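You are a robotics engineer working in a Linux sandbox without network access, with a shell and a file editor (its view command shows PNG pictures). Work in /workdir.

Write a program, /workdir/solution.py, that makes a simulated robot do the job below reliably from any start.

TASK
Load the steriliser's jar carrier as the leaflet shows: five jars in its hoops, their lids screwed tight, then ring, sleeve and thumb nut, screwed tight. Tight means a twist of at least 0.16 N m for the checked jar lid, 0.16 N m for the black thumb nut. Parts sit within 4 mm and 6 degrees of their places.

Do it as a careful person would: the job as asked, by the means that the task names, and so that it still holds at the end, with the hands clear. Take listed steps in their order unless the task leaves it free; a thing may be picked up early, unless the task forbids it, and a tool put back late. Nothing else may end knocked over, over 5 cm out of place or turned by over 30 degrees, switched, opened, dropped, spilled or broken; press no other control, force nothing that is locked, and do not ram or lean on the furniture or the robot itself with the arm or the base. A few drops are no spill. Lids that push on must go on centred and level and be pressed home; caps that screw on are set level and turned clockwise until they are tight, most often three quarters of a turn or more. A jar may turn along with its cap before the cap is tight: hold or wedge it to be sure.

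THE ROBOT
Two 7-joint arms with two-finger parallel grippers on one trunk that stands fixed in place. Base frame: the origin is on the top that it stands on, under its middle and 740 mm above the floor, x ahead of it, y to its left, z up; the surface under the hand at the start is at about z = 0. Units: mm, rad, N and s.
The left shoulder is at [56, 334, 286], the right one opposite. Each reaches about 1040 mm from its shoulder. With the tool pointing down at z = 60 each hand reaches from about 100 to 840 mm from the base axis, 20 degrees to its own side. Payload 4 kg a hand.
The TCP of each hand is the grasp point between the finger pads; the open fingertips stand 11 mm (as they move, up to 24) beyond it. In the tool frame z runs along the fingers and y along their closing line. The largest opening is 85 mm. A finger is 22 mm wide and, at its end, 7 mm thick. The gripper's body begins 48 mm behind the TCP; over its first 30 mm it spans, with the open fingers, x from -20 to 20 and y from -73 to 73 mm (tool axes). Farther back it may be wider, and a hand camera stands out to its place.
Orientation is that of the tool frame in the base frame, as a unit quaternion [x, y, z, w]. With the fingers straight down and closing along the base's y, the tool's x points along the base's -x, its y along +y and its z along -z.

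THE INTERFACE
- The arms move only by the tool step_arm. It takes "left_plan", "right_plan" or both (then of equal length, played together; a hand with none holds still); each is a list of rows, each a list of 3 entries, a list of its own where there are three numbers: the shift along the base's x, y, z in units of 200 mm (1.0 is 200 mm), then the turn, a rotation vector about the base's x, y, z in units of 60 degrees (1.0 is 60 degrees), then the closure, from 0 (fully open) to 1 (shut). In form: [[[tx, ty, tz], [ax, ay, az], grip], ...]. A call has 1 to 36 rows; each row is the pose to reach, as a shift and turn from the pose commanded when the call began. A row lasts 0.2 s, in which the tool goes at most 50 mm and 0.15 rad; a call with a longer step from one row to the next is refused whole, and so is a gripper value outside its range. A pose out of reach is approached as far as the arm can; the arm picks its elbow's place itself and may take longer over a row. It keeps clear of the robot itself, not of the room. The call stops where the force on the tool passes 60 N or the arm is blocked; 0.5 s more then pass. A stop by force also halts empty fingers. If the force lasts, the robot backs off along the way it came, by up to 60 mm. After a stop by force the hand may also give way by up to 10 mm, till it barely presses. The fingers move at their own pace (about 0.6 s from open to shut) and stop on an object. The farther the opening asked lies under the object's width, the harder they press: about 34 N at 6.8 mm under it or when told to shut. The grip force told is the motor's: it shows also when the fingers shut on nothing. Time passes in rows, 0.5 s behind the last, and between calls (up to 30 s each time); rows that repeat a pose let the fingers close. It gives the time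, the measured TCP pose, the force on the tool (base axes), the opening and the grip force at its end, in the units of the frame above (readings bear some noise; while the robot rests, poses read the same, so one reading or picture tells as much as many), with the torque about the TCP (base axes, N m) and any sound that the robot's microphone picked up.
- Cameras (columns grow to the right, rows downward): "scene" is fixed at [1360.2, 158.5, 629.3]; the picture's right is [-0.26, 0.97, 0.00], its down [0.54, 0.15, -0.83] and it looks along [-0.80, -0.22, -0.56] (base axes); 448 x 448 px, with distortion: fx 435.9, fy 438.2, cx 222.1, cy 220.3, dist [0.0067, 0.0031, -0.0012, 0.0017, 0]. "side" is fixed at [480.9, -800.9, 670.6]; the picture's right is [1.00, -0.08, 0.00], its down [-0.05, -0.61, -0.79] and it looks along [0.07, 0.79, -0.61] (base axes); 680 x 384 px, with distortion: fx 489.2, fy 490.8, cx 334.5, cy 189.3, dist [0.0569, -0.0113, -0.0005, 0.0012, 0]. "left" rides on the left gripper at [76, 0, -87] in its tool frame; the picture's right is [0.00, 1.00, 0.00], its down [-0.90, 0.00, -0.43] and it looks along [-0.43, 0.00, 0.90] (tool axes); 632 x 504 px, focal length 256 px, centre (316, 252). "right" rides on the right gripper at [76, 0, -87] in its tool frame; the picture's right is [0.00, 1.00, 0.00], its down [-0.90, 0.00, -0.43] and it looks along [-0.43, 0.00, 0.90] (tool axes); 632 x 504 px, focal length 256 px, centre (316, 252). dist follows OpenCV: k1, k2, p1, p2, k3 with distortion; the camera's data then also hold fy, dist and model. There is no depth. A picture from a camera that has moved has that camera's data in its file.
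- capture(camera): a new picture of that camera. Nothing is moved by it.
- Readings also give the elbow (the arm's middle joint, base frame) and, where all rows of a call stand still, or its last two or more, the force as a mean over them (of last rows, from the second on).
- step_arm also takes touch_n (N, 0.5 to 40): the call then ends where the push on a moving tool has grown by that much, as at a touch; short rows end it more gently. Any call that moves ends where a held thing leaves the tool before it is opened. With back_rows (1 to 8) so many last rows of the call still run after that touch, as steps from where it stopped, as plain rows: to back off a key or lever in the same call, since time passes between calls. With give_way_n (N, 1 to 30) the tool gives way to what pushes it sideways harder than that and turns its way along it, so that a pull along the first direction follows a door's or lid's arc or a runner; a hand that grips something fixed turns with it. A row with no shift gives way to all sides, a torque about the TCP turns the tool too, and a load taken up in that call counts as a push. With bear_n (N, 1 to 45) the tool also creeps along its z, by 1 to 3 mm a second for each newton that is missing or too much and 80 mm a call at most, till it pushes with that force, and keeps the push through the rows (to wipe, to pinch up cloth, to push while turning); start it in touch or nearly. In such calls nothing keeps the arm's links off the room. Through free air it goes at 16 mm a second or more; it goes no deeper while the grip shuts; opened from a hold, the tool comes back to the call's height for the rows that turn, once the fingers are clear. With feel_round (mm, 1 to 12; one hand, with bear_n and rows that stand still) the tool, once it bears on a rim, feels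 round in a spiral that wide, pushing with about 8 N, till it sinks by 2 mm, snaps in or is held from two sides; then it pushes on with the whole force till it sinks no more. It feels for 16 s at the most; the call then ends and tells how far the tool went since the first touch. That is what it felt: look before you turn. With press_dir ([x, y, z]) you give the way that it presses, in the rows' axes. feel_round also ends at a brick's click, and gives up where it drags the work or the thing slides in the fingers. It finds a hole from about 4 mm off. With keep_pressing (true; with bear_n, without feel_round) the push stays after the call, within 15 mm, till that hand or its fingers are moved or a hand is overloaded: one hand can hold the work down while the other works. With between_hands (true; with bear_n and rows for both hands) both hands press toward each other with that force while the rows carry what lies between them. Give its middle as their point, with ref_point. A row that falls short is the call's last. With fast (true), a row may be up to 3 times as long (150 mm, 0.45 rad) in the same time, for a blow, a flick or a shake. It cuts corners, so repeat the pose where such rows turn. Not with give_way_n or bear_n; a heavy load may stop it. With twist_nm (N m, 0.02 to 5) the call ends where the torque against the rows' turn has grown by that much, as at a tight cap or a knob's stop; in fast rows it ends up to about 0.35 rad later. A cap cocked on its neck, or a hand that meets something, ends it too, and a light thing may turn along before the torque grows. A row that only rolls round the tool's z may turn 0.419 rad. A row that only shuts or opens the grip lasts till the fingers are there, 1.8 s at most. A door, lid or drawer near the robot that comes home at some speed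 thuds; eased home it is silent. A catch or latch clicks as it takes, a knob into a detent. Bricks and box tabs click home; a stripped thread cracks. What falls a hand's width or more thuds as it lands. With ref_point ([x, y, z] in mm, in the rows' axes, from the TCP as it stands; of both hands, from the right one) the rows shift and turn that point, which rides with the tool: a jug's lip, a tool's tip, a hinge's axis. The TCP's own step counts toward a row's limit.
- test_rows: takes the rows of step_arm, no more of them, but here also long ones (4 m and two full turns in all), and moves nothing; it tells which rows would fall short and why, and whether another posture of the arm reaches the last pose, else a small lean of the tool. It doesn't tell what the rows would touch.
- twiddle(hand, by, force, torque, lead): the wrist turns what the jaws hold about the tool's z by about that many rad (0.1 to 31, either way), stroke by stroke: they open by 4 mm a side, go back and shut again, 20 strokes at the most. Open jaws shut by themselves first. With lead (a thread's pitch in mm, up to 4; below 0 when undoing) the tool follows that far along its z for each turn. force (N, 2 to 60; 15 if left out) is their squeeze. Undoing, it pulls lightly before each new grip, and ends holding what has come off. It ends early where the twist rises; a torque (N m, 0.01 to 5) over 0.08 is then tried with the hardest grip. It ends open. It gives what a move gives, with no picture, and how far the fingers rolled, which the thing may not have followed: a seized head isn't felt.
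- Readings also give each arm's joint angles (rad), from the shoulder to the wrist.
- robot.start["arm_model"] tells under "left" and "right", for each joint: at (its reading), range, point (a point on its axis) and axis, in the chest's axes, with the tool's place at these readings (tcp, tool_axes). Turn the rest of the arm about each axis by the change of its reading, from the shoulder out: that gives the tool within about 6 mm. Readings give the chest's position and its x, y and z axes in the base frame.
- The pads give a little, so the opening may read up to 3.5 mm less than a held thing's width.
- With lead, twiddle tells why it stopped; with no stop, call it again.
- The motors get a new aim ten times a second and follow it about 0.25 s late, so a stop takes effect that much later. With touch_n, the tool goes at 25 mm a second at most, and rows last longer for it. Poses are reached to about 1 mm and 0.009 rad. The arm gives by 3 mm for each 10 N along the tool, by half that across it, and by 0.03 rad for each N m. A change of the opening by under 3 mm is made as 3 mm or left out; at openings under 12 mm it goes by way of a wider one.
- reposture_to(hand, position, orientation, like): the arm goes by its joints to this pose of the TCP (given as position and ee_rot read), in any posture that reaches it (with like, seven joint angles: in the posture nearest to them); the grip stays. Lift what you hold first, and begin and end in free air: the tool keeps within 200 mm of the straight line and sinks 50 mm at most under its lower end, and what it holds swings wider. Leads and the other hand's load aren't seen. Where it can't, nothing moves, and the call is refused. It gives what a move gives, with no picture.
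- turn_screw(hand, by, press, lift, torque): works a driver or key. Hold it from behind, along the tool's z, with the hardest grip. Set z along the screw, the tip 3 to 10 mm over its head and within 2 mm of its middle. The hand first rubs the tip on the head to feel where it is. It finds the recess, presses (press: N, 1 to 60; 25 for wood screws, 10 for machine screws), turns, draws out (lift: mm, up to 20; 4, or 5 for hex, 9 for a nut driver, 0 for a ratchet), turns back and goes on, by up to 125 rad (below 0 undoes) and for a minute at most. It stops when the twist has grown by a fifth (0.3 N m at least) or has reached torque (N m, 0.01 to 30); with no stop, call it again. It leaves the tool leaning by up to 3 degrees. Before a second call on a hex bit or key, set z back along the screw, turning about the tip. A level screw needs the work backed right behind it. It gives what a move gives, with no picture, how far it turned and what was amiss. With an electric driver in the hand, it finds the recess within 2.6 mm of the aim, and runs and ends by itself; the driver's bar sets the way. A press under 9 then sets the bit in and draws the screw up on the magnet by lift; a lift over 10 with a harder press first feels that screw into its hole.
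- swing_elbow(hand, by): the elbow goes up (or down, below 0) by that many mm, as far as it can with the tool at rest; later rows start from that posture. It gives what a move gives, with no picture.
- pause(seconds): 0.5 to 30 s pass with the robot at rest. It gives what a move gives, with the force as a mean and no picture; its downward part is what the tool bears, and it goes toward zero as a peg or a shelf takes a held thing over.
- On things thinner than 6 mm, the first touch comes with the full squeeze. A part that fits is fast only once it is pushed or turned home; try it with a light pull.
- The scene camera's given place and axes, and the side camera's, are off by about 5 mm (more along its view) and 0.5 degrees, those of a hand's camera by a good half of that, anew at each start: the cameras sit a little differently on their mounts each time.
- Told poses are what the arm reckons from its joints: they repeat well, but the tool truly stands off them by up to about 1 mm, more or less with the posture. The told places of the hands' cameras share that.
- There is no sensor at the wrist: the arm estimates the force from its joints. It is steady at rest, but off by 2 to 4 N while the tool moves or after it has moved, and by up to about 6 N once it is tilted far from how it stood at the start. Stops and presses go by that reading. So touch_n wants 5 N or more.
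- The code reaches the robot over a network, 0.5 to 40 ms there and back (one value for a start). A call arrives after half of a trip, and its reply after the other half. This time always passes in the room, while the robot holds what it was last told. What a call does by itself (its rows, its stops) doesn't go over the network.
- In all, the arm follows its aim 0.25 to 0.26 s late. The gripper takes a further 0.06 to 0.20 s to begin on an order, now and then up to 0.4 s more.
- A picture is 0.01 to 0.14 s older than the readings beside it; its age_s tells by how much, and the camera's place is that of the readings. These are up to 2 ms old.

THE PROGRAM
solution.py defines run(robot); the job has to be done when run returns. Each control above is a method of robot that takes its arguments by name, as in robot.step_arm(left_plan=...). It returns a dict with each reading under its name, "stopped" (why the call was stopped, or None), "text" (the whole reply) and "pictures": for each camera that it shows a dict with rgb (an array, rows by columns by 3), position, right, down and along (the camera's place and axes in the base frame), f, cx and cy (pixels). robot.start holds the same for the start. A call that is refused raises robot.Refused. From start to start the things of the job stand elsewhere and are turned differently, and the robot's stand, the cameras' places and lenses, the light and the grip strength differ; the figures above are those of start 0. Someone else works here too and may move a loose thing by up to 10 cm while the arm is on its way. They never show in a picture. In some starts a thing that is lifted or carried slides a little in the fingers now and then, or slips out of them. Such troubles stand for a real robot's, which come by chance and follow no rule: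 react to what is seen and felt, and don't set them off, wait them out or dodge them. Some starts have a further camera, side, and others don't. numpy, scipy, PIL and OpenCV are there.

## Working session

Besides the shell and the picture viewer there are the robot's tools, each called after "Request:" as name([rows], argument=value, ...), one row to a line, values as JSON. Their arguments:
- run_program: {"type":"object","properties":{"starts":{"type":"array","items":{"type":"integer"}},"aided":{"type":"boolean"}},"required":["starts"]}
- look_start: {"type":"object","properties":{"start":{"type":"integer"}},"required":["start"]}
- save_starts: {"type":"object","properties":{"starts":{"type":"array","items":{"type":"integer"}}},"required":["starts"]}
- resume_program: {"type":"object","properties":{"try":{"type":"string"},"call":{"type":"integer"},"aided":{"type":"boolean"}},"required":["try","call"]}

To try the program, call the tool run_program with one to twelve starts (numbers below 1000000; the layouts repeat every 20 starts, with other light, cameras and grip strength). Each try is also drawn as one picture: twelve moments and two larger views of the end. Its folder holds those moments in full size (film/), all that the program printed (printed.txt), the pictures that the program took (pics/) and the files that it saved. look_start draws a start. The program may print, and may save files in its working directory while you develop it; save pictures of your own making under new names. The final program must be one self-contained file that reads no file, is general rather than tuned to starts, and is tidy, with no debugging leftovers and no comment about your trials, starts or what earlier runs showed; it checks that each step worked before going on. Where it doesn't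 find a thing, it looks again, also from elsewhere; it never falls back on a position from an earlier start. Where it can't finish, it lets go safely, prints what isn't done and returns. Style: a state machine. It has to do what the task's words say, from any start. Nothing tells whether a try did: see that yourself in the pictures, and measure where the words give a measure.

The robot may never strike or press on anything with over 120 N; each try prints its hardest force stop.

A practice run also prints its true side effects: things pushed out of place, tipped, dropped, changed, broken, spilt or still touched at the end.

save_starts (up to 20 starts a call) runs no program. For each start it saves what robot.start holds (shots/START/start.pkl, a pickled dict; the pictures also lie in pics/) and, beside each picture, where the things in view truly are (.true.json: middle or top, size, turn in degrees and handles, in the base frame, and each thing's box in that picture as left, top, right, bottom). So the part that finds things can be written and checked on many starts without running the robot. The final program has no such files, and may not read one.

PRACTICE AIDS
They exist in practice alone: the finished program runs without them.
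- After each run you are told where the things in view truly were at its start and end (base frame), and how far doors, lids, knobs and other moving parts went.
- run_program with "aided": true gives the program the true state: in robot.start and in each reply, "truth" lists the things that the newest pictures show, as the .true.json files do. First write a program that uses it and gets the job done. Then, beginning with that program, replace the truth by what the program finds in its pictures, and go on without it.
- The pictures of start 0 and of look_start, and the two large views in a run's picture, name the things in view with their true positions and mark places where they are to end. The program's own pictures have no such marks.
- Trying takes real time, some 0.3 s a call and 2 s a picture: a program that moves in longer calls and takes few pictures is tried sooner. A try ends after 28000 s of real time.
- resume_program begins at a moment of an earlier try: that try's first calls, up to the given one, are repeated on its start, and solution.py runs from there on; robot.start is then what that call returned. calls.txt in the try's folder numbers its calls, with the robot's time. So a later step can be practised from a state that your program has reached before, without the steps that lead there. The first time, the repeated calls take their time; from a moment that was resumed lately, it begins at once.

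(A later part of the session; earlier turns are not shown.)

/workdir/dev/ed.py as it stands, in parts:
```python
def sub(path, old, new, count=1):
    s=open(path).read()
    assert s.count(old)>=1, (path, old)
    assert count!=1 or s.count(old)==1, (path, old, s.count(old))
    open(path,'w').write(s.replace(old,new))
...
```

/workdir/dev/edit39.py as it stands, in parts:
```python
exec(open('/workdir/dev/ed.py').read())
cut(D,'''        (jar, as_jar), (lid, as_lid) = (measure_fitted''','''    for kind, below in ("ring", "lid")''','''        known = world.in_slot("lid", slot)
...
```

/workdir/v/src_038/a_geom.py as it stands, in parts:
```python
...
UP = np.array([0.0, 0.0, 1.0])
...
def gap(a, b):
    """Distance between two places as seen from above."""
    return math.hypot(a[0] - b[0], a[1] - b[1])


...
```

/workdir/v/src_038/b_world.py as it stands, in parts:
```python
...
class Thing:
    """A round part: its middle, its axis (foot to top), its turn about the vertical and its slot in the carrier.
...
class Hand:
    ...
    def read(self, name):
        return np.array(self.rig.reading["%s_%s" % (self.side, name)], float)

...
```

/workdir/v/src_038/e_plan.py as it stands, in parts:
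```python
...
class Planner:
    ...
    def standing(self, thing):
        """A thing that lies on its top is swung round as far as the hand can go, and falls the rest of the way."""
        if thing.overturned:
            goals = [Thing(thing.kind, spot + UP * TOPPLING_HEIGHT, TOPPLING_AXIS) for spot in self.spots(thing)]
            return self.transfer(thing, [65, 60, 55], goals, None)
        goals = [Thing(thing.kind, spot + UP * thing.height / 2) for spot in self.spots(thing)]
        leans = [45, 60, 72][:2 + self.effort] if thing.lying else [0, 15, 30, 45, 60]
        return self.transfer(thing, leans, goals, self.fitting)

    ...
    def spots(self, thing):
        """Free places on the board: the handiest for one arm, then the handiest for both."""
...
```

```bash
cd /workdir && cat src/d_find.py
```

```text
# ---------------------------------------------------------------- the round parts, known by their outlines

NEAR, FAR, SIDE = range(3)
FINE, MEDIUM, COARSE = 0.7, 1.4, None


class Outline:
    """The edges of a round part.

    Each is given as (NEAR or FAR arc, or SIDE lines; height above the foot, or its span; radius; the end from
    which alone it shows, or 0; how light, redness and yellowness typically step outwards; how plain it is).
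    """

    def __init__(self, look, density):
        rows, (size, height) = [], SIZES[look.split()[-1]]
        for arc, z, radius, end, *weights in EDGES[look]:
            low, high = z if arc == SIDE else (z, z)
            count = max(int((high - low if arc == SIDE else 3.2 * radius) * density / size), 4)
            for t in (np.arange(count) + 0.5) / count:
                level = low + (high - low) * t - height / 2
                if arc == SIDE:
                    rows += [(level, radius, 0, way, 0, 0, way * (high - low) / count, end, *weights)
                             for way in (-1, 1)]
                elif arc == NEAR:
                    rows += [(level, radius, 0, 2 * t - 1, 0, 2 / count, 0, end, *weights)]
                else:
                    rows += [(level, radius, 2 * np.pi * t, 1 - 2 * t, 2 * np.pi / count, -2 / count, 0, end, *weights)]
        self.table = np.array(rows, np.float32).T
        self.weights = self.table[8:]

    def pieces(self, view, centres, axes):
        """Points and tangents in the camera's axes, for many poses at once."""
        level, radius, angle, by_limb, sweep, sweep_by_limb, rise, end = self.table[:8]
        place, frame = view.camera()
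        centres, axes = ((centres - place) @ frame).astype(np.float32), (axes @ frame).astype(np.float32)
        above = -(centres * axes).sum(1, keepdims=True)
        facing = -centres - above * axes + np.float32(1e-3)
        away = np.linalg.norm(facing, axis=1, keepdims=True)
        facing /= away
        centres, axes, facing, beside = (a.T[..., None] for a in (centres, axes, facing, np.cross(axes, facing)))
        limb = np.arccos(np.minimum(radius / away, 1))
        angle = angle + by_limb * limb
        cos, sin = radius * np.cos(angle), radius * np.sin(angle)
        tangents = (cos * beside - sin * facing) * (sweep + sweep_by_limb * limb) + rise * axes * (limb > 0)
        return centres + level * axes + cos * facing + sin * beside, tangents * ((above - level) * end >= 0)


EDGES = {
    "jar": [(NEAR, 66, 23.5, 0, 1.1, -.8, -.9, .6), (FAR, 66, 23.5, 1, 1.1, -1.1, -1.1, .8),
            (FAR, 66, 20.4, 1, -.5, .6, .7, .3), (FAR, 51.5, 23.5, 1, .8, -.4, -.3, .4),
            (NEAR, 44.2, 24.6, 0, 1.2, -1, -.4, .7), (NEAR, 3.5, 24.5, 0, -.4, .7, .4, .3),
            (NEAR, 2.5, 27, 0, 1, -.8, -.8, .8), (SIDE, (3, 51), 27.2, 0, .2, -.4, -.5, .5)],
    "lying jar": [(NEAR, 66, 23.4, 0, -.1, .4, .6, .4), (FAR, 66, 23.5, 1, .6, -.6, -.7, .7),
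                  (NEAR, 52, 23.5, 0, -.5, .4, .4, .3), (NEAR, 44.2, 24.4, 0, .8, -.7, -.5, .5),
                  (NEAR, 4.5, 22.7, 0, .7, -.2, -.3, .4), (FAR, 4.5, 23, -1, .6, -.9, -.6, .4),
                  (NEAR, 1.5, 26.3, 0, .4, -.5, -.5, .3), (SIDE, (3, 51), 27.2, 0, .2, -.3, -.5, .7),
                  (SIDE, (6, 44), 24.7, 0, 0, .6, -.1, .3), (SIDE, (57, 66), 23.3, 0, -.7, .4, 0, .4)],
    "lid": [(NEAR, 10.4, 25.9, 1, 1.2, -1, -.5, .7), (FAR, 10.4, 25.9, 1, 1, -.4, -1.1, .6),
            (NEAR, .7, 26.2, 1, -.5, 1, -.6, .6), (SIDE, (0, 10.5), 26.5, 0, 0, .6, -.7, .3),
            (NEAR, 10.4, 26, -1, .5, -1.3, .9, .8), (NEAR, 0, 26.6, -1, -.7, -.3, .5, .4),
            (FAR, 0, 25.8, -1, .4, -1.1, 1, .5), (FAR, 0, 23.9, -1, 1.1, -.6, .5, .5)],
    "sleeve": [(NEAR, 39.5, 4.4, 1, -1.2, .7, -.1, .8), (FAR, 39.5, 4.4, 1, -1.1, .7, 0, .7),
               (NEAR, 40, 10, 0, 1, -.8, -.7, .7), (FAR, 40, 10.1, 1, .9, -.5, -.2, .7),
               (NEAR, 0, 9.7, 0, -.4, .7, .6, .5), (SIDE, (0, 40), 9.8, 0, -.1, .4, .4, .5)],
    "lying sleeve": [(NEAR, 40, 10, 0, -.9, .6, 0, .6), (FAR, 40, 10, 1, -.4, .5, .3, .3),
                     (NEAR, 0, 10, 0, .9, -.6, 0, .6), (FAR, 0, 10, -1, .4, -.5, -.3, .3),
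                     (SIDE, (0, 40), 9.8, 0, .8, -.1, .3, .5)],
    "nut": [(NEAR, 17.2, 3.9, 1, -1.2, -.4, -.5, .8), (FAR, 17.2, 3.9, 1, -1.2, -.2, -.4, .7),
            (NEAR, 16.5, 15.2, 0, .3, -.7, -.7, .3), (FAR, 16, 15.2, 1, -.7, -.7, -.8, .6),
            (NEAR, 1.5, 15, 0, -.6, -.3, -.4, .3), (SIDE, (0, 17), 15.3, 0, -.7, -.5, -.6, .5)],
    "ring": [(NEAR, 22.3, 4, 1, -1.2, .3, .2, .8), (FAR, 22.3, 4, 1, -1.2, .3, .2, .8),
             (NEAR, 22, 11, 1, 1, -.6, -.5, .6), (FAR, 22, 11.3, 1, .8, -.8, -.8, .5),
             (NEAR, 3.3, 57.4, 1, -1.1, 1, 1, .7), (FAR, 3.3, 57.4, 1, -1, 1, 1, .7),
             (NEAR, 3.3, 74.2, 1, 1.1, -1.1, -1.1, .9), (FAR, 3.3, 74.2, 1, 1.1, -1.1, -1.1, .8)]}
OUTLINES = {(look, fine): Outline(look, 8 if fine else 2.2) for look in EDGES for fine in (False, True)}


def agreement(look, sights, centres, axes, scale=FINE):
    """How well the pictures show a part's edges for each pose: about one where it is, zero elsewhere."""
    outline = OUTLINES[look, scale == FINE]
    total, usual = np.zeros(len(centres)), np.full(len(centres), 30.0)
    for view, seen in sights:
        pixels = view.project(centres)
        near = np.flatnonzero((np.abs(pixels / view.middle - 1) < 1.15).all(1))
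        if len(near):
            found, length = view.along_edges(*outline.pieces(view, centres[near], axes[near]), scale, seen)
            total[near] += sum((edge * length) @ weight for edge, weight in zip(found, outline.weights))
            usual[near] += length @ (outline.weights ** 2).sum(0)
    return total / usual


def freedom(shifts=(), turns=()):
    """The ways in which a pose may vary, each as long as it is likely to."""
    return np.array([np.r_[shift, 0, 0, 0] for shift in shifts] + [np.r_[0, 0, 0, turn] for turn in turns])


def fit(thing, sights, ways, scale=FINE, rounds=12, count=120):
    """The pose near the thing's that agrees best with the pictures, and how well."""
    def poses(tries):
        change = tries @ ways
        return thing.centre + change[:, :3], Rotation.from_rotvec(change[:, 3:]).apply(thing.axis)

    def score(tries):
        return agreement(thing.look, sights, *poses(tries), scale) - 0.002 * (tries ** 2).sum(1)

    best, value = climb(score, np.zeros(len(ways)), np.ones(len(ways)), rounds, count)
    centres, axes = poses(best[None])
    return Thing(thing.kind, centres[0], axes[0], thing.spin), value


def refit(thing, sights, ways):
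    """Fits to blurred edges first and then to sharp ones."""
    rounds = 4 + len(ways)
    return fit(fit(thing, sights, ways, MEDIUM, rounds, 80)[0], sights, 0.45 * ways, FINE, rounds, 80)


def in_sight(view, thing, others):
    """Where the picture shows neither the gripper nor anything that stands in front of the thing."""
    lens = view.camera()[0]
    return view.beside([other for other in others if norm(other.top - lens) < norm(thing.top - lens) - 12])


# ---------------------------------------------------------------- straight edges: board, leaflet, spokes

def stitches(corners, weights, spacing):
    """Points and tangents along the lines from corner to corner, and how the edge there looks."""
    rows = []
    for a, b in zip(np.array(corners, float), np.array(corners[1:], float)):
        count = int(norm(b - a) / spacing) + 1
        rows += [np.r_[a + (b - a) * (k + 0.5) / count, (b - a) / count, weights] for k in range(count)]
    return np.array(rows, np.float32).T


BOARD_EDGES = stitches([(*(BOARD_HALF - 1) * signs, BOARD_TOP) for signs in
                        ((-1, -1), (1, -1), (1, 1), (-1, 1), (-1, -1))], (-.3, -.1, -.55, .55), 22)
LEAFLET_EDGES = stitches([(-210, 38, 265), (-210, -95, 3), (210, -95, 3), (210, 38, 265)], (1, -1.1, -1.1, .8), 18)
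SPOKE_EDGES = np.hstack([stitches([rot(k * FIFTH * UP) @ (x, 3.6 * side, 0) for x in (17, 54)[::-side]],
                                  (1, -1, -1, .7), 6) for k in range(5) for side in (-1, 1)])


def line_agreement(edges, sights, places, yaws, scale):
    """How well the pictures show these edges for each place and turn about the vertical."""
    turns = Rotation.from_rotvec(np.outer(yaws, UP)).as_matrix()
    total, usual = 0, 100
    for view, seen in sights:
        lens, frame = view.camera()
        local = (frame.T @ turns).astype(np.float32)
        points = local @ edges[:3] + ((places - lens) @ frame).astype(np.float32)[..., None]
        found, length = view.along_edges(*(a.transpose(1, 0, 2) for a in (points, local @ edges[3:6])), scale, seen)
        total = total + sum((edge * length) @ weight for edge, weight in zip(found, edges[6:]))
        usual = usual + length @ (edges[6:] ** 2).sum(0)
    return total / np.sqrt(usual) / np.sqrt(len(sights))


def search_flat(edges, views, centre, yaws, alongs, acrosses):
    """The board or the leaflet: first the line it stands along, then its place on that line."""
    sights = [(view, view.clear) for view in views]

    def score(tries, scale=MEDIUM):
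        at = complex(*centre[:2]) + (tries[:, 0] + 1j * tries[:, 1]) * np.exp(1j * tries[:, 2])
        return line_agreement(edges, sights, np.column_stack([at.real, at.imag, 0 * at.real]), tries[:, 2], scale)

    def better(start):
        tries = start + np.outer(alongs, (1, 0, 0))
        rough, _ = climb(score, tries[score(tries).argmax()], (8, 4, 0.02), 6, 64)
        return climb(lambda tries: score(tries, FINE), rough, (2, 1.5, 0.005), 6, 64)

    tries = np.stack(np.meshgrid([0.0], acrosses, yaws), -1).reshape(-1, 3)
    (along, side, yaw), value = max(map(better, peaks(tries * (1, 1, 300), score(tries), 20, 5) / (1, 1, 300)),
                                    key=lambda result: result[1])
    return Flat(*(centre + rot(yaw * UP) @ (along, side, 0))[:2], yaw), value


def peaks(places, values, apart, count):
    """The best places, each at some distance from the better ones."""
    kept, values = [], values.copy()
    while len(kept) < count and values.max() > -np.inf:
        kept.append(places[values.argmax()])
        values[np.linalg.norm(places[:, :3] - kept[-1][:3], axis=1) < apart] = -np.inf
    return np.array(kept)


def find_furniture(world, views):
    """Finds the board under the carrier and the leaflet behind it."""
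    board, sure = search_flat(BOARD_EDGES, views, world.carrier.centre, np.arange(0, np.pi, 0.015),
                              np.arange(-250, 251, 5.0), np.arange(-90, 91, 5.0))
    if heading(board.yaw + np.pi / 2) @ board.centre > 0:
        board.yaw -= np.pi
    leaflet, surer = search_flat(LEAFLET_EDGES, views, board.to_base((0, 330, 0)),
                                 board.yaw + np.arange(-0.5, 0.5, 0.018), np.arange(-300, 301, 5.0),
                                 np.arange(-100, 140, 4.0))
    if sure < 6.5 or surer < 11.5:
        raise Trouble("the board or the leaflet could not be made out")
    world.board, world.leaflet, world.pegs = board, leaflet, [board.to_base((320, 10, 0))]


def spokes_turn(ring, sights):
    """The ring's turn about the vertical."""
    yaws = np.arange(0, FIFTH, 0.01)
    places = np.tile(ring.foot + UP * RING_THICKNESS, (len(yaws), 1))
    return float(yaws[line_agreement(SPOKE_EDGES, sights, places, yaws, FINE).argmax()])


# ---------------------------------------------------------------- looking for parts

AXES = np.eye(3)


def astride(world, kind, places):
    """Centres and axes of a flat part that leans from the table on the board's edge."""
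    radius, height = SIZES[kind]
    local = world.board.to_local(places)[:, :2]
    beyond = np.abs(local) - BOARD_HALF
    out = np.maximum(beyond, 0) + 1e-3 * (beyond == beyond.max(1, keepdims=True))
    away = np.linalg.norm(out, axis=1)
    out = np.pad(np.sign(local) * out / away[:, None], ((0, 0), (0, 1))) @ rot(world.board.yaw * UP).T
    tilt = np.full(len(places), 0.4)
    for _ in range(4):
        tilt = np.arctan2(BOARD_TOP, away - height / 2 * np.sin(tilt) + radius * np.cos(tilt))
    sin, cos = np.sin(tilt)[:, None], np.cos(tilt)[:, None]
    return places * (1, 1, 0) + UP * (radius * sin + height / 2 * cos), UP * cos + out * sin


def lying_poses(kind, feet, slope, sweep):
    """Centres and axes of a long part that lies over these places, with its top end raised by slope."""
    radius, height = SIZES[kind]
    axes = np.array([math.cos(slope) * heading(a) + math.sin(slope) * UP for a in np.arange(0, sweep, np.pi / 9)])
    centres = feet + UP * (radius * math.cos(slope) + height / 2 * math.sin(abs(slope)))
    return np.repeat(centres, len(axes), axis=0), np.tile(axes, (len(feet), 1))


def resting_poses(world, look, places):
    """Centres and axes that a part may have at these places, on the table, on the board or on the board's edge."""
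    kind = look.split()[-1]
    radius, height = SIZES[kind]
    inside = -box_distance(world.board.to_local(places)[:, :2], BOARD_HALF)
    floor = places + np.outer(inside > 0, UP * BOARD_TOP)
    edge = places[(inside < 2) & (inside > -max(radius, height / 2))]
    if look == kind:
        poses = [(floor + UP * height / 2, np.tile(UP, (len(places), 1)))]
    else:
        poses = [lying_poses(kind, floor, 0, 2 * np.pi if kind == "jar" else np.pi)]
    if kind in ("lid", "nut"):
        poses.append(astride(world, kind, edge))
    if kind == "lid":
        poses += [(centres, -axes) for centres, axes in poses]
    poses += [lying_poses(kind, edge, slope, 2 * np.pi)
              for slope in {"sleeve": [0.45], "lying jar": [0.26, -0.26]}.get(look, [])]
    return tuple(np.vstack(column) for column in zip(*poses))


def at_rest(world, thing, sights):
    """The best fit among the poses near the thing's in which it would plainly rest, and how well it fits."""
    inside, results = world.within_board(thing.centre), []
    for floor in {BOARD_TOP * (inside > margin) for margin in (-4, 4)}:
        if thing.lying:
            lying = Thing(thing.kind, at_height(thing.centre, floor + thing.radius), at_height(thing.axis, 0))
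            results.append(refit(lying, sights, freedom(AXES[:2] * 1.5, [UP * 0.03])))
        else:
            results.append(refit(thing.levelled(floor), sights, freedom(AXES[:2] * 2.5)))
    if thing.kind == "lid" and -thing.radius < inside < 3:
        def poses(tries):
            centres, axes = astride(world, thing.kind, np.pad(tries, ((0, 0), (0, 1))))
            return centres, thing.sense * axes

        best, value = climb(lambda tries: agreement(thing.look, sights, *poses(tries)), thing.centre[:2], (2, 2), 7, 64)
        results.append((Thing(thing.kind, *(column[0] for column in poses(best[None]))), value))
    return max(results, key=lambda result: result[1])


def on_its_collar(world, nut, sights):
    """The best fit near a leaning nut's pose in which its collar touches the ground, and how well it fits."""
    floor = world.floor(nut.foot + COLLAR_RADIUS * unit(at_height(nut.axis, 0)))
< truncated lines 276-300 >
...part to the views, and tells how well it fits; it leans only where that shows clearly."""
    sights = sights_of(thing, views, others)
    if not sights:
        return thing, 0.0
    give = 0.07 if thing.kind in ("lid", "nut") or thing.leaning else 0.02
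    if thing.lying:
        ways = freedom(AXES * vec(3, 3, 1), [UP * 0.12, across(thing.axis)[0] * give])
    else:
        ways = freedom(AXES * vec(2.5, 2.5, 1.5), np.array(across(thing.axis)) * give)
    thing, _ = fit(thing, sights, ways, COARSE, 7, 80)
    thing, value = refit(thing, sights, freedom(AXES * 1.3, np.array(across(thing.axis)) * 1.3 * give))
    if thing.kind == "nut":
        thing, value = on_its_collar(world, thing, sights)
    resting, resting_value = at_rest(world, thing, sights)
    size = max(thing.radius, thing.height / 2)
    on_edge = -size - 3 < world.within_board(thing.centre) < 5
    propped = any(gap(thing.centre, centre) < size + radius + 2 for centre, radius in footprints(world, others))
    share = 0.96 if on_edge and thing.leaning and thing.kind != "lid" else 0.76 if on_edge or propped else 0.6
    if resting_value > share * value:
        thing, value = resting, resting_value
    if thing.kind == "ring":
        thing.spin = spokes_turn(thing, sights)
    return thing, value


def footprints(world, things):
    """Middle and radius of the carrier and of these things."""
    return [(world.carrier.centre, PLATE_RADIUS)] + [(thing.centre, thing.radius) for thing in things]


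def candidates(world, look, views, count, others, places):
    """Fits of parts that look like this at the likeliest of the places, each with how well it fits."""
    kind = look.split()[-1]
    centres, axes = resting_poses(world, look, places)
    sights = [(view, view.clear) for view in views]
    values = np.concatenate([agreement(look, sights, centres[i:i + 4000], axes[i:i + 4000], COARSE)
                             for i in range(0, len(centres), 4000)])
    guesses = [Thing(kind, pose[:3], pose[3:])
               for pose in peaks(np.hstack([centres, axes]), values, 0.8 * SIZES[kind][0] + 6, count)]
    if look == "lying jar":
        guesses += [Thing(kind, guess.centre + shift * guess.axis, -guess.axis) for guess in guesses
                    for shift in (-6, 6)]
    return [settle(world, guess, views, others) for guess in guesses]


def free_places(world, kind, step, others, near=None):
    """A grid of places on and beside the board, or near a thing, that nothing else takes up."""
    half = (540, 290) if near is None else (14, 14)
    places = np.stack(np.meshgrid(*(np.arange(-h, h, step) for h in half), [0.0]), -1).reshape(-1, 3)
    places = world.board.to_base(places + (0, 20, 0)) if near is None else places + at_height(near.centre, 0)
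    free = (world.leaflet_distance(places + UP * 10) > 0) & (places[:, 0] > 40)
    for centre, radius in footprints(world, others):
        free &= np.linalg.norm(places[:, :2] - centre[:2], axis=1) > radius + 0.5 * min(SIZES[kind])
    return places[free]


def search_parts(world, kind, views, count, others, near=None):
    """Up to count loose parts of a kind, the surest first; near tells where one is believed to be."""
    fits, kept = [], []
    least = {False: 0.52, True: 0.66 if near is None else 0.58}
    for look, coarser in (kind, 1.0), ("lying " + kind, 1.4):
        places = free_places(world, kind, coarser * (3 if SIZES[kind][0] < 20 else 4), others, near)
        if look in EDGES and len(places) and sum(value > 0.82 for _, value in fits) < count:
            fits = candidates(world, look, views, count + (3 if near is None else 1), others, places) + fits
    if near is not None:
        fits.append(settle(world, near, views, others))
    for thing, value in sorted(fits, key=lambda result: least[result[0].lying] - result[1]):
        if value > least[thing.lying] and all(gap(thing.centre, other.centre) > 1.3 * other.radius for other in kept):
            kept.append(thing)
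    return kept[:count]


def stray_lid(world, views, others):
    """A lid that rests on or against something, at any tilt, looked for where most views show red; or None."""
    places = np.stack(np.meshgrid(np.arange(-540, 540, 8), np.arange(-270, 310, 8), np.arange(12, 112, 8)), -1)
    places = world.board.to_base(places.reshape(-1, 3))
    places = places[world.leaflet_distance(places) > 5]
    lids = [other for other in others if other.kind == "lid"]
    redness = sum(sample(view.redness() * view.beside(lids), *view.project(places).T[..., None]) for view in views)
    axes = Rotation.random(150, random_state=0).apply(UP)
    around = np.array(list(itertools.product((-7, 0, 7), repeat=3)))
    fits = []
    for place in peaks(places, redness[:, 0], 25, 5):
        centres, tried = np.repeat(place + around, len(axes), axis=0), np.tile(axes, (len(around), 1))
        values = agreement("lid", sights_of(Thing("lid", place), views, others), centres, tried, COARSE)
        fits += [settle(world, Thing("lid", centres[i], tried[i]), views, others) for i in np.argsort(-values)[:3]]
    lid, value = max(fits, key=lambda result: result[1])
    return lid if value > 0.6 and all(norm(lid.centre - other.centre) > 20 for other in lids) else None


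def measure_fitted(world, thing, views, turns=()):
    """Fits a part that sits in the carrier to the views, level unless turns are allowed; tells how well it fits."""
    sights = sights_of(thing, views, [other for other in world.fitted()
                                      if other.kind != "ring" and gap(other.centre, thing.centre) > 12])
    if not sights:
        return thing, 0.0
    level = Thing(thing.kind, thing.centre, UP, thing.spin)
    found, value = refit(level, sights, freedom(AXES * vec(1.6, 1.6, 1.2), turns))
    if thing.kind == "ring":
        found.spin = spokes_turn(found, sights)
    return found, value


def skin(held):
    """Points on a held thing's top and on the side that faces the lens, from its middle, in the tool frame."""
    points = []
    for centre, axis, radius, half in held.cylinders():
        points += [circle(centre + half * axis, axis, r, int(4 * r))
                   for r in np.arange(radius + 1, max(radius - 17, 2), -1.3)]
        rim = circle(0, axis, radius, int(4 * radius))
        rim = rim[rim @ (LENS - centre) > 1.3 * radius ** 2]
        points += [centre + z * axis + rim for z in np.arange(-half - 1, half, 1.6)]
    return np.vstack(points) - held.centre


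def measure_held(held, before, now):
    """A thing between the pads, by a picture from when it was gripped and a new one, and how surely it is seen.

    It counts as slid only where that shows clearly. Glass changes with what is behind it, so its outline counts too.
    """
    points, pivot, (p, R) = skin(held), vec(0, 0.02, 0), now.tool_pose()

    def looks(view, tries, scale):
        turns = Rotation.from_rotvec(tries[:, 3:] * pivot).as_matrix()
        u, v = np.moveaxis(view.on_tool(held.centre + tries[:, None, :3] + points @ turns.transpose(0, 2, 1)), -1, 0)
        return np.dstack([sample(maps, u, v) for maps in view.edges(scale)]) * sample(view.clear, u, v)[..., None]

    def score(tries, scale=FINE):
        a, b = looks(before, np.zeros((1, 4)), scale), looks(now, tries, scale)
        likeness = (a * b).sum((1, 2)) / np.sqrt((a * a).sum() * (b * b).sum((1, 2)) + 1e-6)
        if held.kind == "jar":
            centres, axes = held.centre + tries[:, :3], Rotation.from_rotvec(tries[:, 3:] * pivot).apply(held.axis)
            likeness += 0.4 * agreement("jar", [(now, now.clear)], p + centres @ R.T, axes @ R.T, scale)
        return likeness - 0.003 * np.abs(tries[:, 3])

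    tries = [(x, 0, z, 0) for x in np.arange(-21, 22, 1.5) for z in np.arange(-12, 15, 1.5)]
    tries = np.array(tries + [(x, 0, z, turn) for x in (-3, -1.5, 0, 1.5, 3) for z in (-3, -1.5, 0, 1.5, 3)
                              for turn in (-12, -9, -6, -3, 3, 6, 9, 12)])
    starts = peaks(tries[:, [0, 2, 3]], score(tries, MEDIUM), 4, 3)
    best, value = max((climb(score, (x, 0, z, turn), (1, 0.4, 1, 1.5), 8, 48) for x, z, turn in starts),
                      key=lambda result: result[1])
    unmoved = float(score(np.zeros((1, 4)))[0])
    if value < unmoved + 0.08:
        return held, unmoved
    turn = rot(best[3] * pivot)
    return held.moved(turn, held.centre - turn @ held.centre + best[:3]), value


# ---------------------------------------------------------------- keeping the picture of the table up to date

def uppermost(world):
    return world.of("ring", True) or [world.in_slot("lid", jar.slot) or jar for jar in world.of("jar", True)]


def carriers_under_parts(world, views, hiding):
    """The likeliest places of a carrier whose plate is mostly hidden, by the uppermost parts in it."""
    parts, old, sights = uppermost(world), world.carrier, [(view, view.beside(hiding)) for view in views]
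    offsets, maps = np.arange(-208, 209, 4.0), {}
    places = old.centre + np.stack(np.meshgrid(offsets, offsets, [0.0]), -1).reshape(-1, 3)
    for kind, z in {part.kind: part.centre[2] for part in parts}.items():
        values = agreement(kind, sights, places + UP * z, np.tile(UP, (len(places), 1)), COARSE)
        maps[kind] = values.reshape(len(offsets), -1).astype(np.float32)
    tries = np.stack(np.meshgrid(*[np.arange(-140, 141, 2.0)] * 2, np.arange(-0.6, 0.61, 0.05)), -1).reshape(-1, 3)
    values = -0.05 * np.abs(tries[:, 2])
    for part in parts:
        at = tries[:, :1] + 1j * tries[:, 1:2] + np.exp(1j * tries[:, 2:]) * complex(*(part.centre - old.centre)[:2])
        values += sample(maps[part.kind], (at.real - offsets[0]) / 4, (at.imag - offsets[0]) / 4)[:, 0]
    for x, y, turn in peaks(tries, values, 20, 2):
        if parts[0].kind == "ring":
            found = measure_fitted(world, Thing("ring", parts[0].centre + (x, y, 0)), views)[0]
            yield Flat(*found.centre[:2], found.spin - world.ring_turn(parts[0]))
        else:
            yield Flat(old.centre[0] + x, old.centre[1] + y, old.yaw + turn)


def hole_matches(world, views, hiding=()):
    """The carrier as each view shows it near where it is believed to be, and how surely."""
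    matches = [match_holes(view, world.carrier, 6, 0.06, world.fitted() + list(hiding))[:2] for view in views]
    return [flat for flat, _ in matches], vec(*(sureness for _, sureness in matches))


def carrier_shows(world, views, hiding=()):
    """Whether the carrier is seen where it is believed to be, by its holes or by the uppermost parts in it."""
    by_holes = hole_matches(world, views, hiding)[1].max()
    if by_holes > 11:
        return True
    fits = [(part, *measure_fitted(world, part, views)) for part in uppermost(world)]
    values = [value * (gap(found.centre, part.centre) < 6) for part, found, value in fits if value]
    return bool(values) and np.mean(values) > (0.2 if by_holes > 8.5 else 0.28)


def locate_carrier(world, views, hiding=()):
    """Finds the carrier anywhere on the table."""
    believed, guesses, tried = world.carrier, [], []
    if not world.of("ring", True):
        for carrier, _ in sorted((guess for view in views for guess in carriers_in(view, vec(480, -30, 0), 320)),
                                 key=lambda guess: -guess[1]):
            if len(guesses) < 4 and all(gap(carrier.centre, other.centre) > 5 for other in guesses):
                guesses.append(carrier)
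    if uppermost(world):
        guesses += [believed, *carriers_under_parts(world, views, hiding)]
    for carrier in guesses:
        world.move_carrier(carrier)
        sureness = (hole_matches(world, views, hiding)[1] ** 2).sum()
        tried.append((carrier, sureness * carrier_shows(world, views, hiding)))
        world.move_carrier(believed or carrier)
    carrier, sureness = max(tried, key=lambda result: result[1])
    if not sureness:
        world.carrier = believed
        raise Trouble("the carrier is not found")
    world.move_carrier(carrier)


def track_carrier(world, views, hiding=()):
    """Measures the carrier where it is believed to be."""
    if not carrier_shows(world, views, hiding):
        raise Trouble("the carrier is no longer where it was")
    flats, sureness = hole_matches(world, views, hiding)
    places, weights = [(*flat.centre[:2], flat.yaw) for flat in flats], list(np.maximum(sureness - 4.5, 0))
    for ring in world.of("ring", True):
        places.append((*measure_fitted(world, ring, views)[0].centre[:2], world.carrier.yaw))
        weights.append(8)
    if sum(weights) > 1:
        world.move_carrier(Flat(*np.average(places, 0, weights)))


def note(world, kind, slot, found):
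    """Notes what was found in a slot, or with None that it is empty."""
    thing = world.in_slot(kind, slot)
    if thing is not None and found is not None:
        thing.adopt(found)
    elif thing is not None:
        world.things.remove(thing)
    elif found is not None:
        found.slot = slot
        world.things.append(found)


def read_carrier(world, views):
    """Measures the parts in the carrier, and notes any that has got into its slot or out of it unawares."""
    for slot in range(0 if world.of("ring", True) else COUNTS["jar"]):
        known = world.in_slot("lid", slot)
        jar, as_jar = measure_fitted(world, world.in_slot("jar", slot) or world.seat("jar", slot), views)
        lid, as_lid = measure_fitted(world, known or world.seat("lid", slot), views)
        in_place = gap(lid.centre, world.hoop(slot)) < 7
        if in_place and as_lid > max(0.42 if known else 0.55, as_jar + 0.1):
            lid.centre[2] = np.clip(lid.foot[2], SCREWED_DOWN["lid"], SEATS["lid"]) + lid.height / 2
            note(world, "lid", slot, lid)
            note(world, "jar", slot, Thing("jar", at_height(lid.centre, SEATS["jar"] + jar.height / 2)))
        elif known and known.screwed:
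            continue
        elif as_jar > max(0.45, as_lid * in_place + 0.1) or 0 < as_jar < 0.2 and as_lid < 0.3:
            note(world, "lid", slot, None)
            note(world, "jar", slot, jar if as_jar > 0.45 else None)
    for kind, below in ("ring", "lid"), ("sleeve", "ring"), ("nut", "sleeve"):
        thing = world.in_slot(kind, 0)
        if not world.free_slots(below) and (thing is None and not world.of(kind) or kind == "ring" and thing):
            found, value = measure_fitted(world, thing or world.seat(kind, 0), views)
            if value > 0.27 and gap(found.centre, world.carrier.centre) < 3.5:
                note(world, kind, 0, found)


def find_parts(world, views):
    """Finds the parts that are not yet in the carrier."""
    known = world.fitted()
    for kind in "ring", "jar", "lid", "nut", "sleeve":
        if world.free_slots(kind):
            known += search_parts(world, kind, views, len(world.free_slots(kind)), known)
    while sum(thing.kind == "lid" for thing in known) < COUNTS["lid"] and (lid := stray_lid(world, views, known)):
        known.append(lid)
    world.things = known
```

```bash
cd /workdir && cat src/c_view.py; sed -n 205,300p src/b_world.py; cat dev/ed.py dev/par.sh dev/mk.sh dev/final.sh
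```

```text
# ---------------------------------------------------------------- pictures

def blur(image, sigma):
    return cv2.GaussianBlur(image, (0, 0), sigma)


def sample(image, u, v):
    """The image's values at two-dimensional arrays of columns and rows; zero outside."""
    u, v = np.asarray(u, np.float32), np.asarray(v, np.float32)
    return np.concatenate([cv2.remap(image, u[i:i + 30000], v[i:i + 30000], cv2.INTER_LINEAR)
                           for i in range(0, len(u), 30000)])


class View:
    """A picture of a hand's camera; mount is that camera's offset from its told place."""

    def __init__(self, picture, mount, opening):
        self.rgb, self.mount, self.opening = np.asarray(picture["rgb"], np.float32), mount, opening
        self.told = np.array(picture["position"], float), Rotation.from_matrix(
            np.array([picture[axis] for axis in ("right", "down", "along")]).T).as_matrix()
        self.focal, self.middle = float(picture["f"]), (float(picture["cx"]) - 0.5, float(picture["cy"]) - 0.5)
        self.edge_maps = {}
        self.clear = self.beside_fingers()

    def camera(self, mount=None):
        mount = self.mount if mount is None else mount
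        return self.told[0] + self.told[1] @ mount[:3], self.told[1] @ rot(mount[3:])

    def tool_pose(self):
        R = self.told[1] @ LENS_AXES.T
        return self.told[0] - R @ LENS, R

    def pixels(self, local):
        return local[..., :2] / np.maximum(local[..., 2:], 5) * self.focal + self.middle

    def project(self, points, mount=None):
        place, axes = self.camera(mount)
        return self.pixels((points - place) @ axes)

    def shows(self, point):
        return sample(self.clear, *self.project(point)[:, None, None])[0, 0] > 0.5

    def on_tool(self, points):
        """The pixels of points that are given in the tool frame."""
        return self.pixels(((points - LENS) @ LENS_AXES - self.mount[:3]) @ rot(self.mount[3:]))

    def fill(self, image, pixels, value):
        cv2.fillConvexPoly(image, cv2.convexHull(np.clip(pixels, -4000, 4000).round().astype(np.int32)), value)

    def beside_fingers(self):
        """One where the picture shows something else than the gripper."""
        clear = np.ones(self.rgb.shape[:2], np.float32)
        y, tip = self.opening / 2, fingertip(self.opening)
        pad = [(x, y + out, tip - back) for x in (-11.5, 11.5) for out, back in ((0, 0), (8, 0), (0, 40), (15, 38))]
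        link = [(x, *yz) for x in (-20, 20) for yz in ((y + 2, tip - 40), (y + 16, tip - 38), (y + 34, tip - 52),
                                                       (4, -80), (72, -80))]
        for part in pad, link:
            for mirror in vec(1, 1, 1), vec(1, -1, 1):
                self.fill(clear, self.on_tool(part * mirror), 0)
        clear[int(0.84 * len(clear)):] = 0
        return cv2.erode(clear, np.ones((5, 5)), borderValue=0)

    def beside(self, things):
        """One where the picture shows neither the gripper nor one of these things."""
        seen, (lens, axes) = self.clear.copy(), self.camera()
        for thing in things:
            centre, axis, radius, half = thing.cylinders()[0]
            rims = np.vstack([circle(centre + end * half * axis, axis, radius + 1, 16) for end in (-1, 1)])
            if ((rims - lens) @ axes[:, 2]).min() > 20:
                self.fill(seen, self.project(rims), 0)
        return seen

    def edges(self, scale):
        """Slopes of light, redness and yellowness, and the run of edges, relative to the contrast round about."""
        scale = scale or (1.4 if self.told[0][2] > 295 else 2.8)
        if scale not in self.edge_maps:
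            red, green, blue = np.moveaxis(blur(self.rgb, scale), -1, 0)
            light = (red + green + blue) / 3
            slopes = [np.gradient(layer)[::-1] for layer in (light, (red - green) / (light + 25),
                                                             (green - blue) / (light + 25))]
            slopes[0] = [slope / (light + 25) for slope in slopes[0]]
            maps, faint = [], (0.012 / scale) ** 2
            for x, y in slopes:
                contrast = np.sqrt(blur(x * x + y * y, 2.5 * scale) + faint)
                maps += [x / contrast, y / contrast]
            x, y = np.moveaxis(slopes, 1, 0)
            contrast = blur((x * x + y * y).sum(0), 2.5 * scale) + 3 * faint
            maps += [(x * x - y * y).sum(0) / contrast / 2, (x * y).sum(0) / contrast]
            self.edge_maps[scale] = np.dstack(maps[:4]), np.dstack(maps[4:])
        return self.edge_maps[scale]

    def redness(self):
        """How thickly the lids' red lies round each pixel."""
        red, green, blue = np.moveaxis(blur(self.rgb, 1), -1, 0)
        plainly = (red - 2 * green + blue > 0.12 * (red + green + blue) + 8).astype(np.float32)
        return blur(cv2.morphologyEx(plainly, cv2.MORPH_CLOSE, np.ones((11, 11))), 8)

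    def along_edges(self, points, tangents, scale, seen):
        """The four kinds of edge across short pieces of line (camera axes first), and their length in sight."""
        depth = np.maximum(points[2], 20)
        x, y = points[0] / depth, points[1] / depth
        nx, ny = tangents[1] - y * tangents[2], x * tangents[2] - tangents[0]
        length = np.sqrt(nx * nx + ny * ny) + 1e-6
        nx, ny = nx / length, ny / length
        u, v = x * self.focal + self.middle[0], y * self.focal + self.middle[1]
        a, b = (sample(maps, u, v) for maps in self.edges(scale))
        found = (a[..., 0] * nx + a[..., 1] * ny, a[..., 2] * nx + a[..., 3] * ny, b[..., 0] * nx + b[..., 1] * ny,
                 b[..., 2] * (nx * nx - ny * ny) + b[..., 3] * 2 * nx * ny)
        return found, sample(seen, u, v) * length * self.focal / depth * (points[2] > 20)

    def from_above(self, centre, half, step, hiding):
        """Brightness and validity of the picture, laid out on a level square."""
        offsets = np.arange(-half, half + step / 2, step)
        places = centre + np.stack(np.meshgrid(offsets, offsets, [0.0]), -1)[:, :, 0]
        u, v = np.moveaxis(self.project(places), -1, 0)
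        return sample(self.rgb, u, v).mean(-1), sample(self.beside(hiding), u, v)


def climb(score, start, spread, rounds=14, count=160, seed=0):
    """Finds the highest score near start by sampling ever more closely round the best tries."""
    random, best, spread = np.random.default_rng(seed), np.array(start, float), np.array(spread, float)
    middle, shape = best, np.diag(spread)
    for _ in range(rounds):
        tries = np.vstack([best, middle, middle + random.normal(size=(count, len(best))) @ shape])
        values = score(tries)
        elite = tries[np.argsort(-values)[:count // 8]]
        best, middle = elite[0], elite.mean(0)
        covariance = 0.8 * np.cov(elite.T) + 0.2 * shape.T @ shape + np.diag((0.004 * spread) ** 2)
        shape = np.linalg.cholesky(covariance).T
    return best, float(values.max())


# ---------------------------------------------------------------- the carrier, known by the holes in its plate

HOLES = np.array([(22 + 13.5 * k) * heading((j + k % 2 / 2) * FIFTH / (2 + k)) + UP * PLATE_TOP
                  for k in range(6) for j in range(10 + 5 * k)])


def dark_spots(view, centre, half, step, hiding=()):
    """How much each place at the plate's level looks like one of its holes, and whether it is in sight."""
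    grey, seen = view.from_above(at_height(centre, PLATE_TOP), half, step, hiding)
    grey = np.log(grey + 12)
    spots = blur(grey, 4.5 / step) - blur(grey, 1.6 / step)
    seen = (blur(seen, 3 / step) > 0.9).astype(np.float32)
    return spots * seen / np.sqrt(blur(spots ** 2 * seen, 8 / step) + 0.03 ** 2), seen


def hole_places(tries):
    """The holes, as complex numbers, for tries of x, y and yaw."""
    return (tries[:, :1] + 1j * tries[:, 1:2]) + np.exp(1j * tries[:, 2:]) * (HOLES[:, 0] + 1j * HOLES[:, 1])


def match_holes(view, guess, reach, turn, hiding=()):
    """The carrier near a guess in one view, how surely it is there, and the pixels of the holes seen."""
    half = PLATE_RADIUS + reach + 15
    spots, seen = dark_spots(view, guess.centre, half, 1.0, hiding)

    def score(tries):
        at = hole_places(tries) + half * (1 + 1j)
        return sample(spots, at.real, at.imag).sum(1) / np.sqrt(sample(seen, at.real, at.imag).sum(1) + 10)

    shifts = np.arange(-reach, reach + 0.1, 2.0)
    tries = np.stack(np.meshgrid(shifts, shifts, guess.yaw + np.arange(-turn, turn, 0.03)), -1).reshape(-1, 3)
    best, sureness = climb(score, tries[score(tries).argmax()], (1, 1, 0.015), 7, 64)
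    at = hole_places(best[None])[0] + half * (1 + 1j)
    window = (np.arange(-3, 4) + 1j * np.arange(-3, 4)[:, None]).ravel()
    window = window[np.abs(window) < 3.5]
    for _ in range(4):
        weight = np.maximum(sample(spots, (at[:, None] + window).real, (at[:, None] + window).imag), 0) ** 2
        at = at + weight @ window / (weight.sum(1) + 1e-6)
    found = np.flatnonzero(weight.max(1) > 2.5)
    places = np.column_stack([at.real - half, at.imag - half, np.full(len(at), PLATE_TOP)]) + guess.centre
    return Flat(*(guess.centre[:2] + best[:2]), best[2]), sureness, (found, view.project(places[found]))


def carriers_in(view, centre, half):
    """The likeliest places of the carrier in a wide square."""
    offsets = np.hypot(*np.meshgrid(*[np.arange(-104, 105, 2.0)] * 2))
    rings = np.cos(2 * np.pi * (offsets - 22) / 13.5) * (np.abs(offsets - 55.75) < 40.5)
    fit = cv2.filter2D(dark_spots(view, centre, half, 2.0)[0], -1, rings, borderType=cv2.BORDER_CONSTANT)
    for _ in range(3):
        row, column = np.unravel_index(fit.argmax(), fit.shape)
        cv2.circle(fit, (int(column), int(row)), 4, 0, -1)
        yield match_holes(view, Flat(centre[0] + 2 * column - half, centre[1] + 2 * row - half, 0), 4, FIFTH / 2)[:2]


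def calibrate(views, carrier):
    """Corrects the mount of one hand's camera by its views of the carrier; gives the carrier as it sees it."""
    matches = [(view, *match_holes(view, carrier, 18, 0.05)) for view in views]
    matches = [(view, *holes) for view, _, sureness, holes in matches if sureness > 9]
    if len(matches) < 2:
        raise Trouble("the carrier's holes could not be made out")

    def misses(x):
        holes, slack = Flat(*x[6:9]).to_base(HOLES), x[9:].reshape(-1, 3)
        errors = [(view.project(holes[found] + off, x[:6]) - pixels).ravel()
                  for (view, found, pixels), off in zip(matches, slack)]
        errors = np.r_[np.concatenate(errors) / 0.4, slack.ravel() / 0.2]
        return np.r_[errors / (1 + errors ** 2 / 2) ** 0.25, x[:3] / vec(1.6, 1.6, 3.4), x[3:6] / 0.004]

    x = least_squares(misses, np.r_[views[0].mount, carrier.centre[:2], carrier.yaw, np.zeros(3 * len(matches))],
                      x_scale="jac", max_nfev=40).x
    views[0].mount[:] = x[:6]
    for view in views:
        view.clear = view.beside_fingers()
    return Flat(*x[6:9])
            if self.board is not None:
                d = np.minimum(d, box_distance(self.board.to_local(flat), vec(*BOARD_HALF, BOARD_TOP)))
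        return np.minimum(d, self.leaflet_distance(flat)).reshape(points.shape[:-1])

    def relief(self, places, reach, skip=()):
        """Height of the highest thing within reach of each place."""
        places = np.pad(places[..., :2], [(0, 0)] * (places.ndim - 1) + [(0, 1)])
        discs = [(vec(60, 330, 0), 65, 400), (vec(60, -330, 0), 65, 400), (vec(0, 0, 0), 90, 400),
                 (self.carrier.centre, PLATE_RADIUS, HOOP_TOP), (self.carrier.centre, POST_RADIUS, POST_TOP)]
        discs += [(peg, 5, 26) for peg in self.pegs]
        for centre, axis, radius, half in [c for t in self.things if t not in skip for c in t.cylinders()]:
            lean = math.hypot(*axis[:2])
            discs.append((centre, math.hypot(radius, half * lean), centre[2] + half * abs(axis[2]) + radius * lean))
        height = np.where(box_distance(self.board.to_local(places)[..., :2], BOARD_HALF) < reach, BOARD_TOP, 0.0)
        for centre, radius, top in discs:
            near = np.linalg.norm(places[..., :2] - centre[:2], axis=-1) < radius + reach
            height = np.where(near, np.maximum(height, top), height)
        near = box_distance(self.leaflet.to_local(places)[..., :2], LEAFLET_SIZE[:2] / 2) < reach + 25
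        return np.where(near, LEAFLET_SIZE[2], height)

    def low_way(self, start, goal, reach, skip, shoulder, cell=10.0):
        """A way, as seen from above, that keeps over low ground, over the board and within an arm's reach."""
        low = np.minimum(start, goal)[:2] - 260
        count = ((np.maximum(start, goal)[:2] + 260 - low) / cell).astype(int)
        places = low + cell * np.stack(np.indices(count), axis=-1)
        inside = -box_distance(self.board.to_local(np.pad(places, ((0, 0), (0, 0), (0, 1))))[..., :2], BOARD_HALF)
        toll = 1 + np.clip(1 - inside / 50, 0, 3) + np.maximum(self.relief(places, reach + 7, skip) - 14, 0) / 6
        farthest = max(EASY_REACH, gap(start, shoulder), gap(goal, shoulder))
        toll += np.maximum(np.linalg.norm(places - shoulder[:2], axis=-1) - farthest, 0)
        index = np.arange(toll.size).reshape(toll.shape)[2:-2, 2:-2].ravel()
        hops = [(0, 1), (1, 0), (1, 1), (1, -1), (1, 2), (1, -2), (2, 1), (2, -1)]
        ends = np.concatenate([index + i * count[1] + j for i, j in hops])
        lengths = np.repeat([math.hypot(*hop) for hop in hops], len(index))
        index = np.tile(index, len(hops))
        graph = sparse.csr_matrix((lengths * (toll.flat[index] + toll.flat[ends]), (index, ends)), (toll.size,) * 2)
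        first, last = (np.ravel_multi_index(np.round((p[:2] - low) / cell).astype(int), count) for p in (start, goal))
        before = dijkstra(graph, False, first, return_predecessors=True)[1]
        nodes = [last]
        while nodes[-1] != first:
            nodes.append(before[nodes[-1]])
        way = np.vstack([start[:2], places.reshape(-1, 2)[nodes[-2:0:-1]], goal[:2]])
        way[1:-1] = ndimage.uniform_filter1d(way, 3, axis=0)[1:-1]
        return way

    def leaflet_distance(self, points):
        """The leaflet leans back towards its +y; until it is found it may be anywhere."""
        _, depth, height = LEAFLET_SIZE
        if self.leaflet is None:
            return points[:, 2] - height + 10
        local = self.leaflet.to_local(points)
        face = (local + (0, depth / 2, 0)) @ unit(vec(0, -height, LEAFLET_LEAN))
        return np.maximum(box_distance(local - UP * height / 2, LEAFLET_SIZE / 2), face) - 4


# ---------------------------------------------------------------- the arms

FULL_OPENING, SQUEEZE, RETREAT = 85.0, 8.0, 50.0


def fingertip(opening):
    """How far the fingertips stand beyond the TCP."""
    return float(np.interp(opening, [0, 20, 32, 52, 60, 72, 85], [24, 24, 23.3, 20.5, 18.7, 15.4, 11]))


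def hand_spheres(opening):
    """Spheres (x, y, z, radius) in the tool frame that cover the gripper."""
    y, tip, shut = opening / 2, fingertip(opening), 1 - opening / FULL_OPENING
    half = [(x, y + out, tip - back, 0) for x in (-11, 0, 11)
            for out, back in ((0, 0), (7, 0), (0, 12), (12, 10), (0, 25), (13, 24), (0, 38), (14, 38))]
    outer = np.linspace(vec(y + 24, tip - 54), vec(62 - 7 * shut ** 2, -88 + 23 * shut), 4)
    inner = np.linspace(vec(y + 8, tip - 48), vec(13, -82), 4)
    half += [(x, a, b, 10) for x in (-8, 8) for a, b in np.vstack([outer, inner])]
    half += [(0, 10, -66, 18), (0, 28, -82, 20), (-42, 4, -92, 15), (-42, 4, -110, 15), (58, 24, -153, 25)]
    half += [(27 * math.cos(a), 27 * math.sin(a), -108, 13) for a in np.radians([22, 67, 112, 157])]
    middle = [(82, 0, -99, 20), (52, 0, -114, 11), (58, 0, -153, 25)]
    middle += [(0, 0, z, 41) for z in (-135, -170, -205, -240, -275)]
    return np.vstack([half, np.array(half) * vec(1, -1, 1, 1), middle])


def link_spheres(points):
    """Centres and radii of spheres that cover the links, from the foot to the wrist."""
    shoulder, elbow, wrist = points[:, 1], points[:, 3], points[:, 5]
    foot = points[:, 0] * vec(1, 1, 0)
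    centres = [foot + UP * z for z in (25, 70, 115, 160, 205)] + [shoulder]
    centres += [shoulder + (elbow - shoulder) * k / 7 for k in range(1, 8)]
    centres += [elbow + (wrist - elbow) * k / 6 for k in range(1, 7)]
    radii = vec(58, 58, 56, 56, 62, 80, 70, 60, 54, 54, 58, 66, 76, 64, 54, 48, 48, 52, 60)
    return np.stack(centres, axis=1), radii


def between(start, end, count):
    """Evenly spaced poses after start, up to end."""
    turn = rotvec(end[1] @ start[1].T)
    return [(start[0] + (end[0] - start[0]) * k / count, rot(turn * k / count) @ start[1])
            for k in range(1, count + 1)]

def sub(path, old, new, count=1):
    s=open(path).read()
    assert s.count(old)>=1, (path, old)
    assert count!=1 or s.count(old)==1, (path, old, s.count(old))
    open(path,'w').write(s.replace(old,new))
def cut(path, first, last, new):
    """replace from the start of `first` up to (not including) `last` (None: end of file)"""
    s=open(path).read(); assert s.count(first)==1,(first,s.count(first)); i=s.index(first)
    j=len(s) if last is None else s.index(last,i+1)
    open(path,'w').write(s[:i]+new+s[j:])
A,B,C,D,E,F=('/workdir/src/%s.py'%n for n in('a_geom','b_world','c_view','d_find','e_plan','f_job'))
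#!/bin/bash
export OMP_NUM_THREADS=1 OPENBLAS_NUM_THREADS=1
python3 $1 $(seq 20 29) > /tmp/a.txt 2>&1 & python3 $1 $(seq 30 39) > /tmp/b.txt 2>&1; wait; cat /tmp/a.txt /tmp/b.txt | sed 's/  */ /g'
#!/bin/bash
cd /workdir; cat src/*.py dev/log.py $@ > solution.py; python3 -m pyflakes solution.py 2>/dev/null | head; python3 -c "import ast;ast.parse(open('/workdir/solution.py').read())"; wc -l solution.py
#!/bin/bash
cd /workdir; cat src/*.py > solution.py; python3 -c "import ast;ast.parse(open('/workdir/solution.py').read())"; awk 'length>120' solution.py; wc -l solution.py; md5sum solution.py
```

```bash
cd /workdir && cat > dev/edit40.py <<'EOF'
exec(open('/workdir/dev/ed.py').read())
sub(E,'''        goals = [Thing(thing.kind, spot + UP * thing.height / 2) for spot in self.spots(thing)]
        leans =''','''        goals = [Thing(thing.kind, spot + UP * thing.height / 2) for spot in self.spots(thing)
                 if thing.tilt > 0.07 or gap(spot, thing.centre) > 30]
        leans =''')
EOF
python3 dev/edit40.py; sed -n 272,302p src/d_find.py; nproc; (time dev/par.sh dev/mock.py) 2>&1 | cut -c1-200 | tail -30
```

```text
def on_its_collar(world, nut, sights):
    """The best fit near a leaning nut's pose in which its collar touches the ground, and how well it fits."""
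    floor = world.floor(nut.foot + COLLAR_RADIUS * unit(at_height(nut.axis, 0)))

    def poses(tries):
        axes = Rotation.from_rotvec(tries[:, 2:] @ across(nut.axis)).apply(nut.axis)
        z = floor + COLLAR_RADIUS * np.hypot(*axes[:, :2].T) + nut.height / 2 * axes[:, 2]
        return np.column_stack([tries[:, :2], z]), axes

    best, value = climb(lambda tries: agreement("nut", sights, *poses(tries)), (*nut.centre[:2], 0, 0),
                        (2, 2, 0.1, 0.1), 10, 80)
    return Thing("nut", *(column[0] for column in poses(best[None]))), value


def sights_of(thing, views, others):
    """The nearest views that show the thing, each with what of it is not hidden."""
    views = sorted((view for view in views if view.shows(thing.centre)),
                   key=lambda view: norm(view.camera()[0] - thing.centre))
    return [(view, in_sight(view, thing, others)) for view in views[:5]]


def plain_in(view, thing, others):
    """Whether one picture by itself shows the thing."""
    return fit(thing, [(view, in_sight(view, thing, others))], freedom(AXES * 0.5), FINE, 4, 40)[1] > 0.45


def settle(world, thing, views, others):
    """Fits a loose part to the views, and tells how well it fits; it leans only where that shows clearly."""
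    sights = sights_of(thing, views, others)
    if not sights:
2
0 sim 927 cpu 37 tr 18 
1 sim 903 cpu 52 tr 18 
2 sim 819 cpu 31 tr 13 
3 sim 863 cpu 35 tr 17 
4 sim 883 cpu 39 tr 17 
5 sim 903 cpu 39 tr 17 
6 sim 857 cpu 35 tr 14 
7 sim 887 cpu 44 tr 16 
8 sim 937 cpu 40 tr 19 
9 sim 880 cpu 45 tr 18 
10 sim 949 cpu 35 tr 19 
11 sim 920 cpu 42 tr 17 
12 sim 860 cpu 41 tr 14 
13 sim 836 cpu 32 tr 14 
14 sim 927 cpu 39 tr 17 
15 sim 856 cpu 31 tr 15 
16 sim 919 cpu 41 tr 18 
17 sim 927 cpu 36 tr 19 
18 sim 1000 cpu 48 tr 21 
19 sim 922 cpu 48 tr 17 

real	6m38.235s
user	11m57.175s
sys	0m7.071s
```

```bash
cd /workdir && dev/final.sh && python3 dev/undef.py solution.py; grep -nE "open\(|pickle|truth|LOG|RESUME|start ?[0-9]|TODO|DEV" solution.py; rm -rf v/src_038; cp -r src v/src_040; cp solution.py v/solution_040.py; df -h /workdir | tail -1
```

```text
2452 solution.py
10e6f90b9b711261659570cbb58dd880  solution.py
UNDEFINED self in top
unused local outer hand_spheres
unused local inner hand_spheres
unused local elbow link_spheres
unused local wrist link_spheres
unused local foot link_spheres
unused local turn between
unused local grip trace
unused local p trace
unused local R trace
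unused local level route
unused local path pieces
unused local y beside_fingers
unused local tip beside_fingers
unused local centre beside
unused local axis beside
unused local radius beside
unused local half beside
unused local holes misses
unused local lens in_sight
unused local sights candidates
unused local shell path
unused local ways clamp
unused local crossed clamp
unused local slant clamp
unused local shoulder laying
unused local yaw hover_over
unused globals {'run', 'Outline'}
unused attrs set()
undefined attrs set()
/dev/vda        252G   10G   72G  13% /
```

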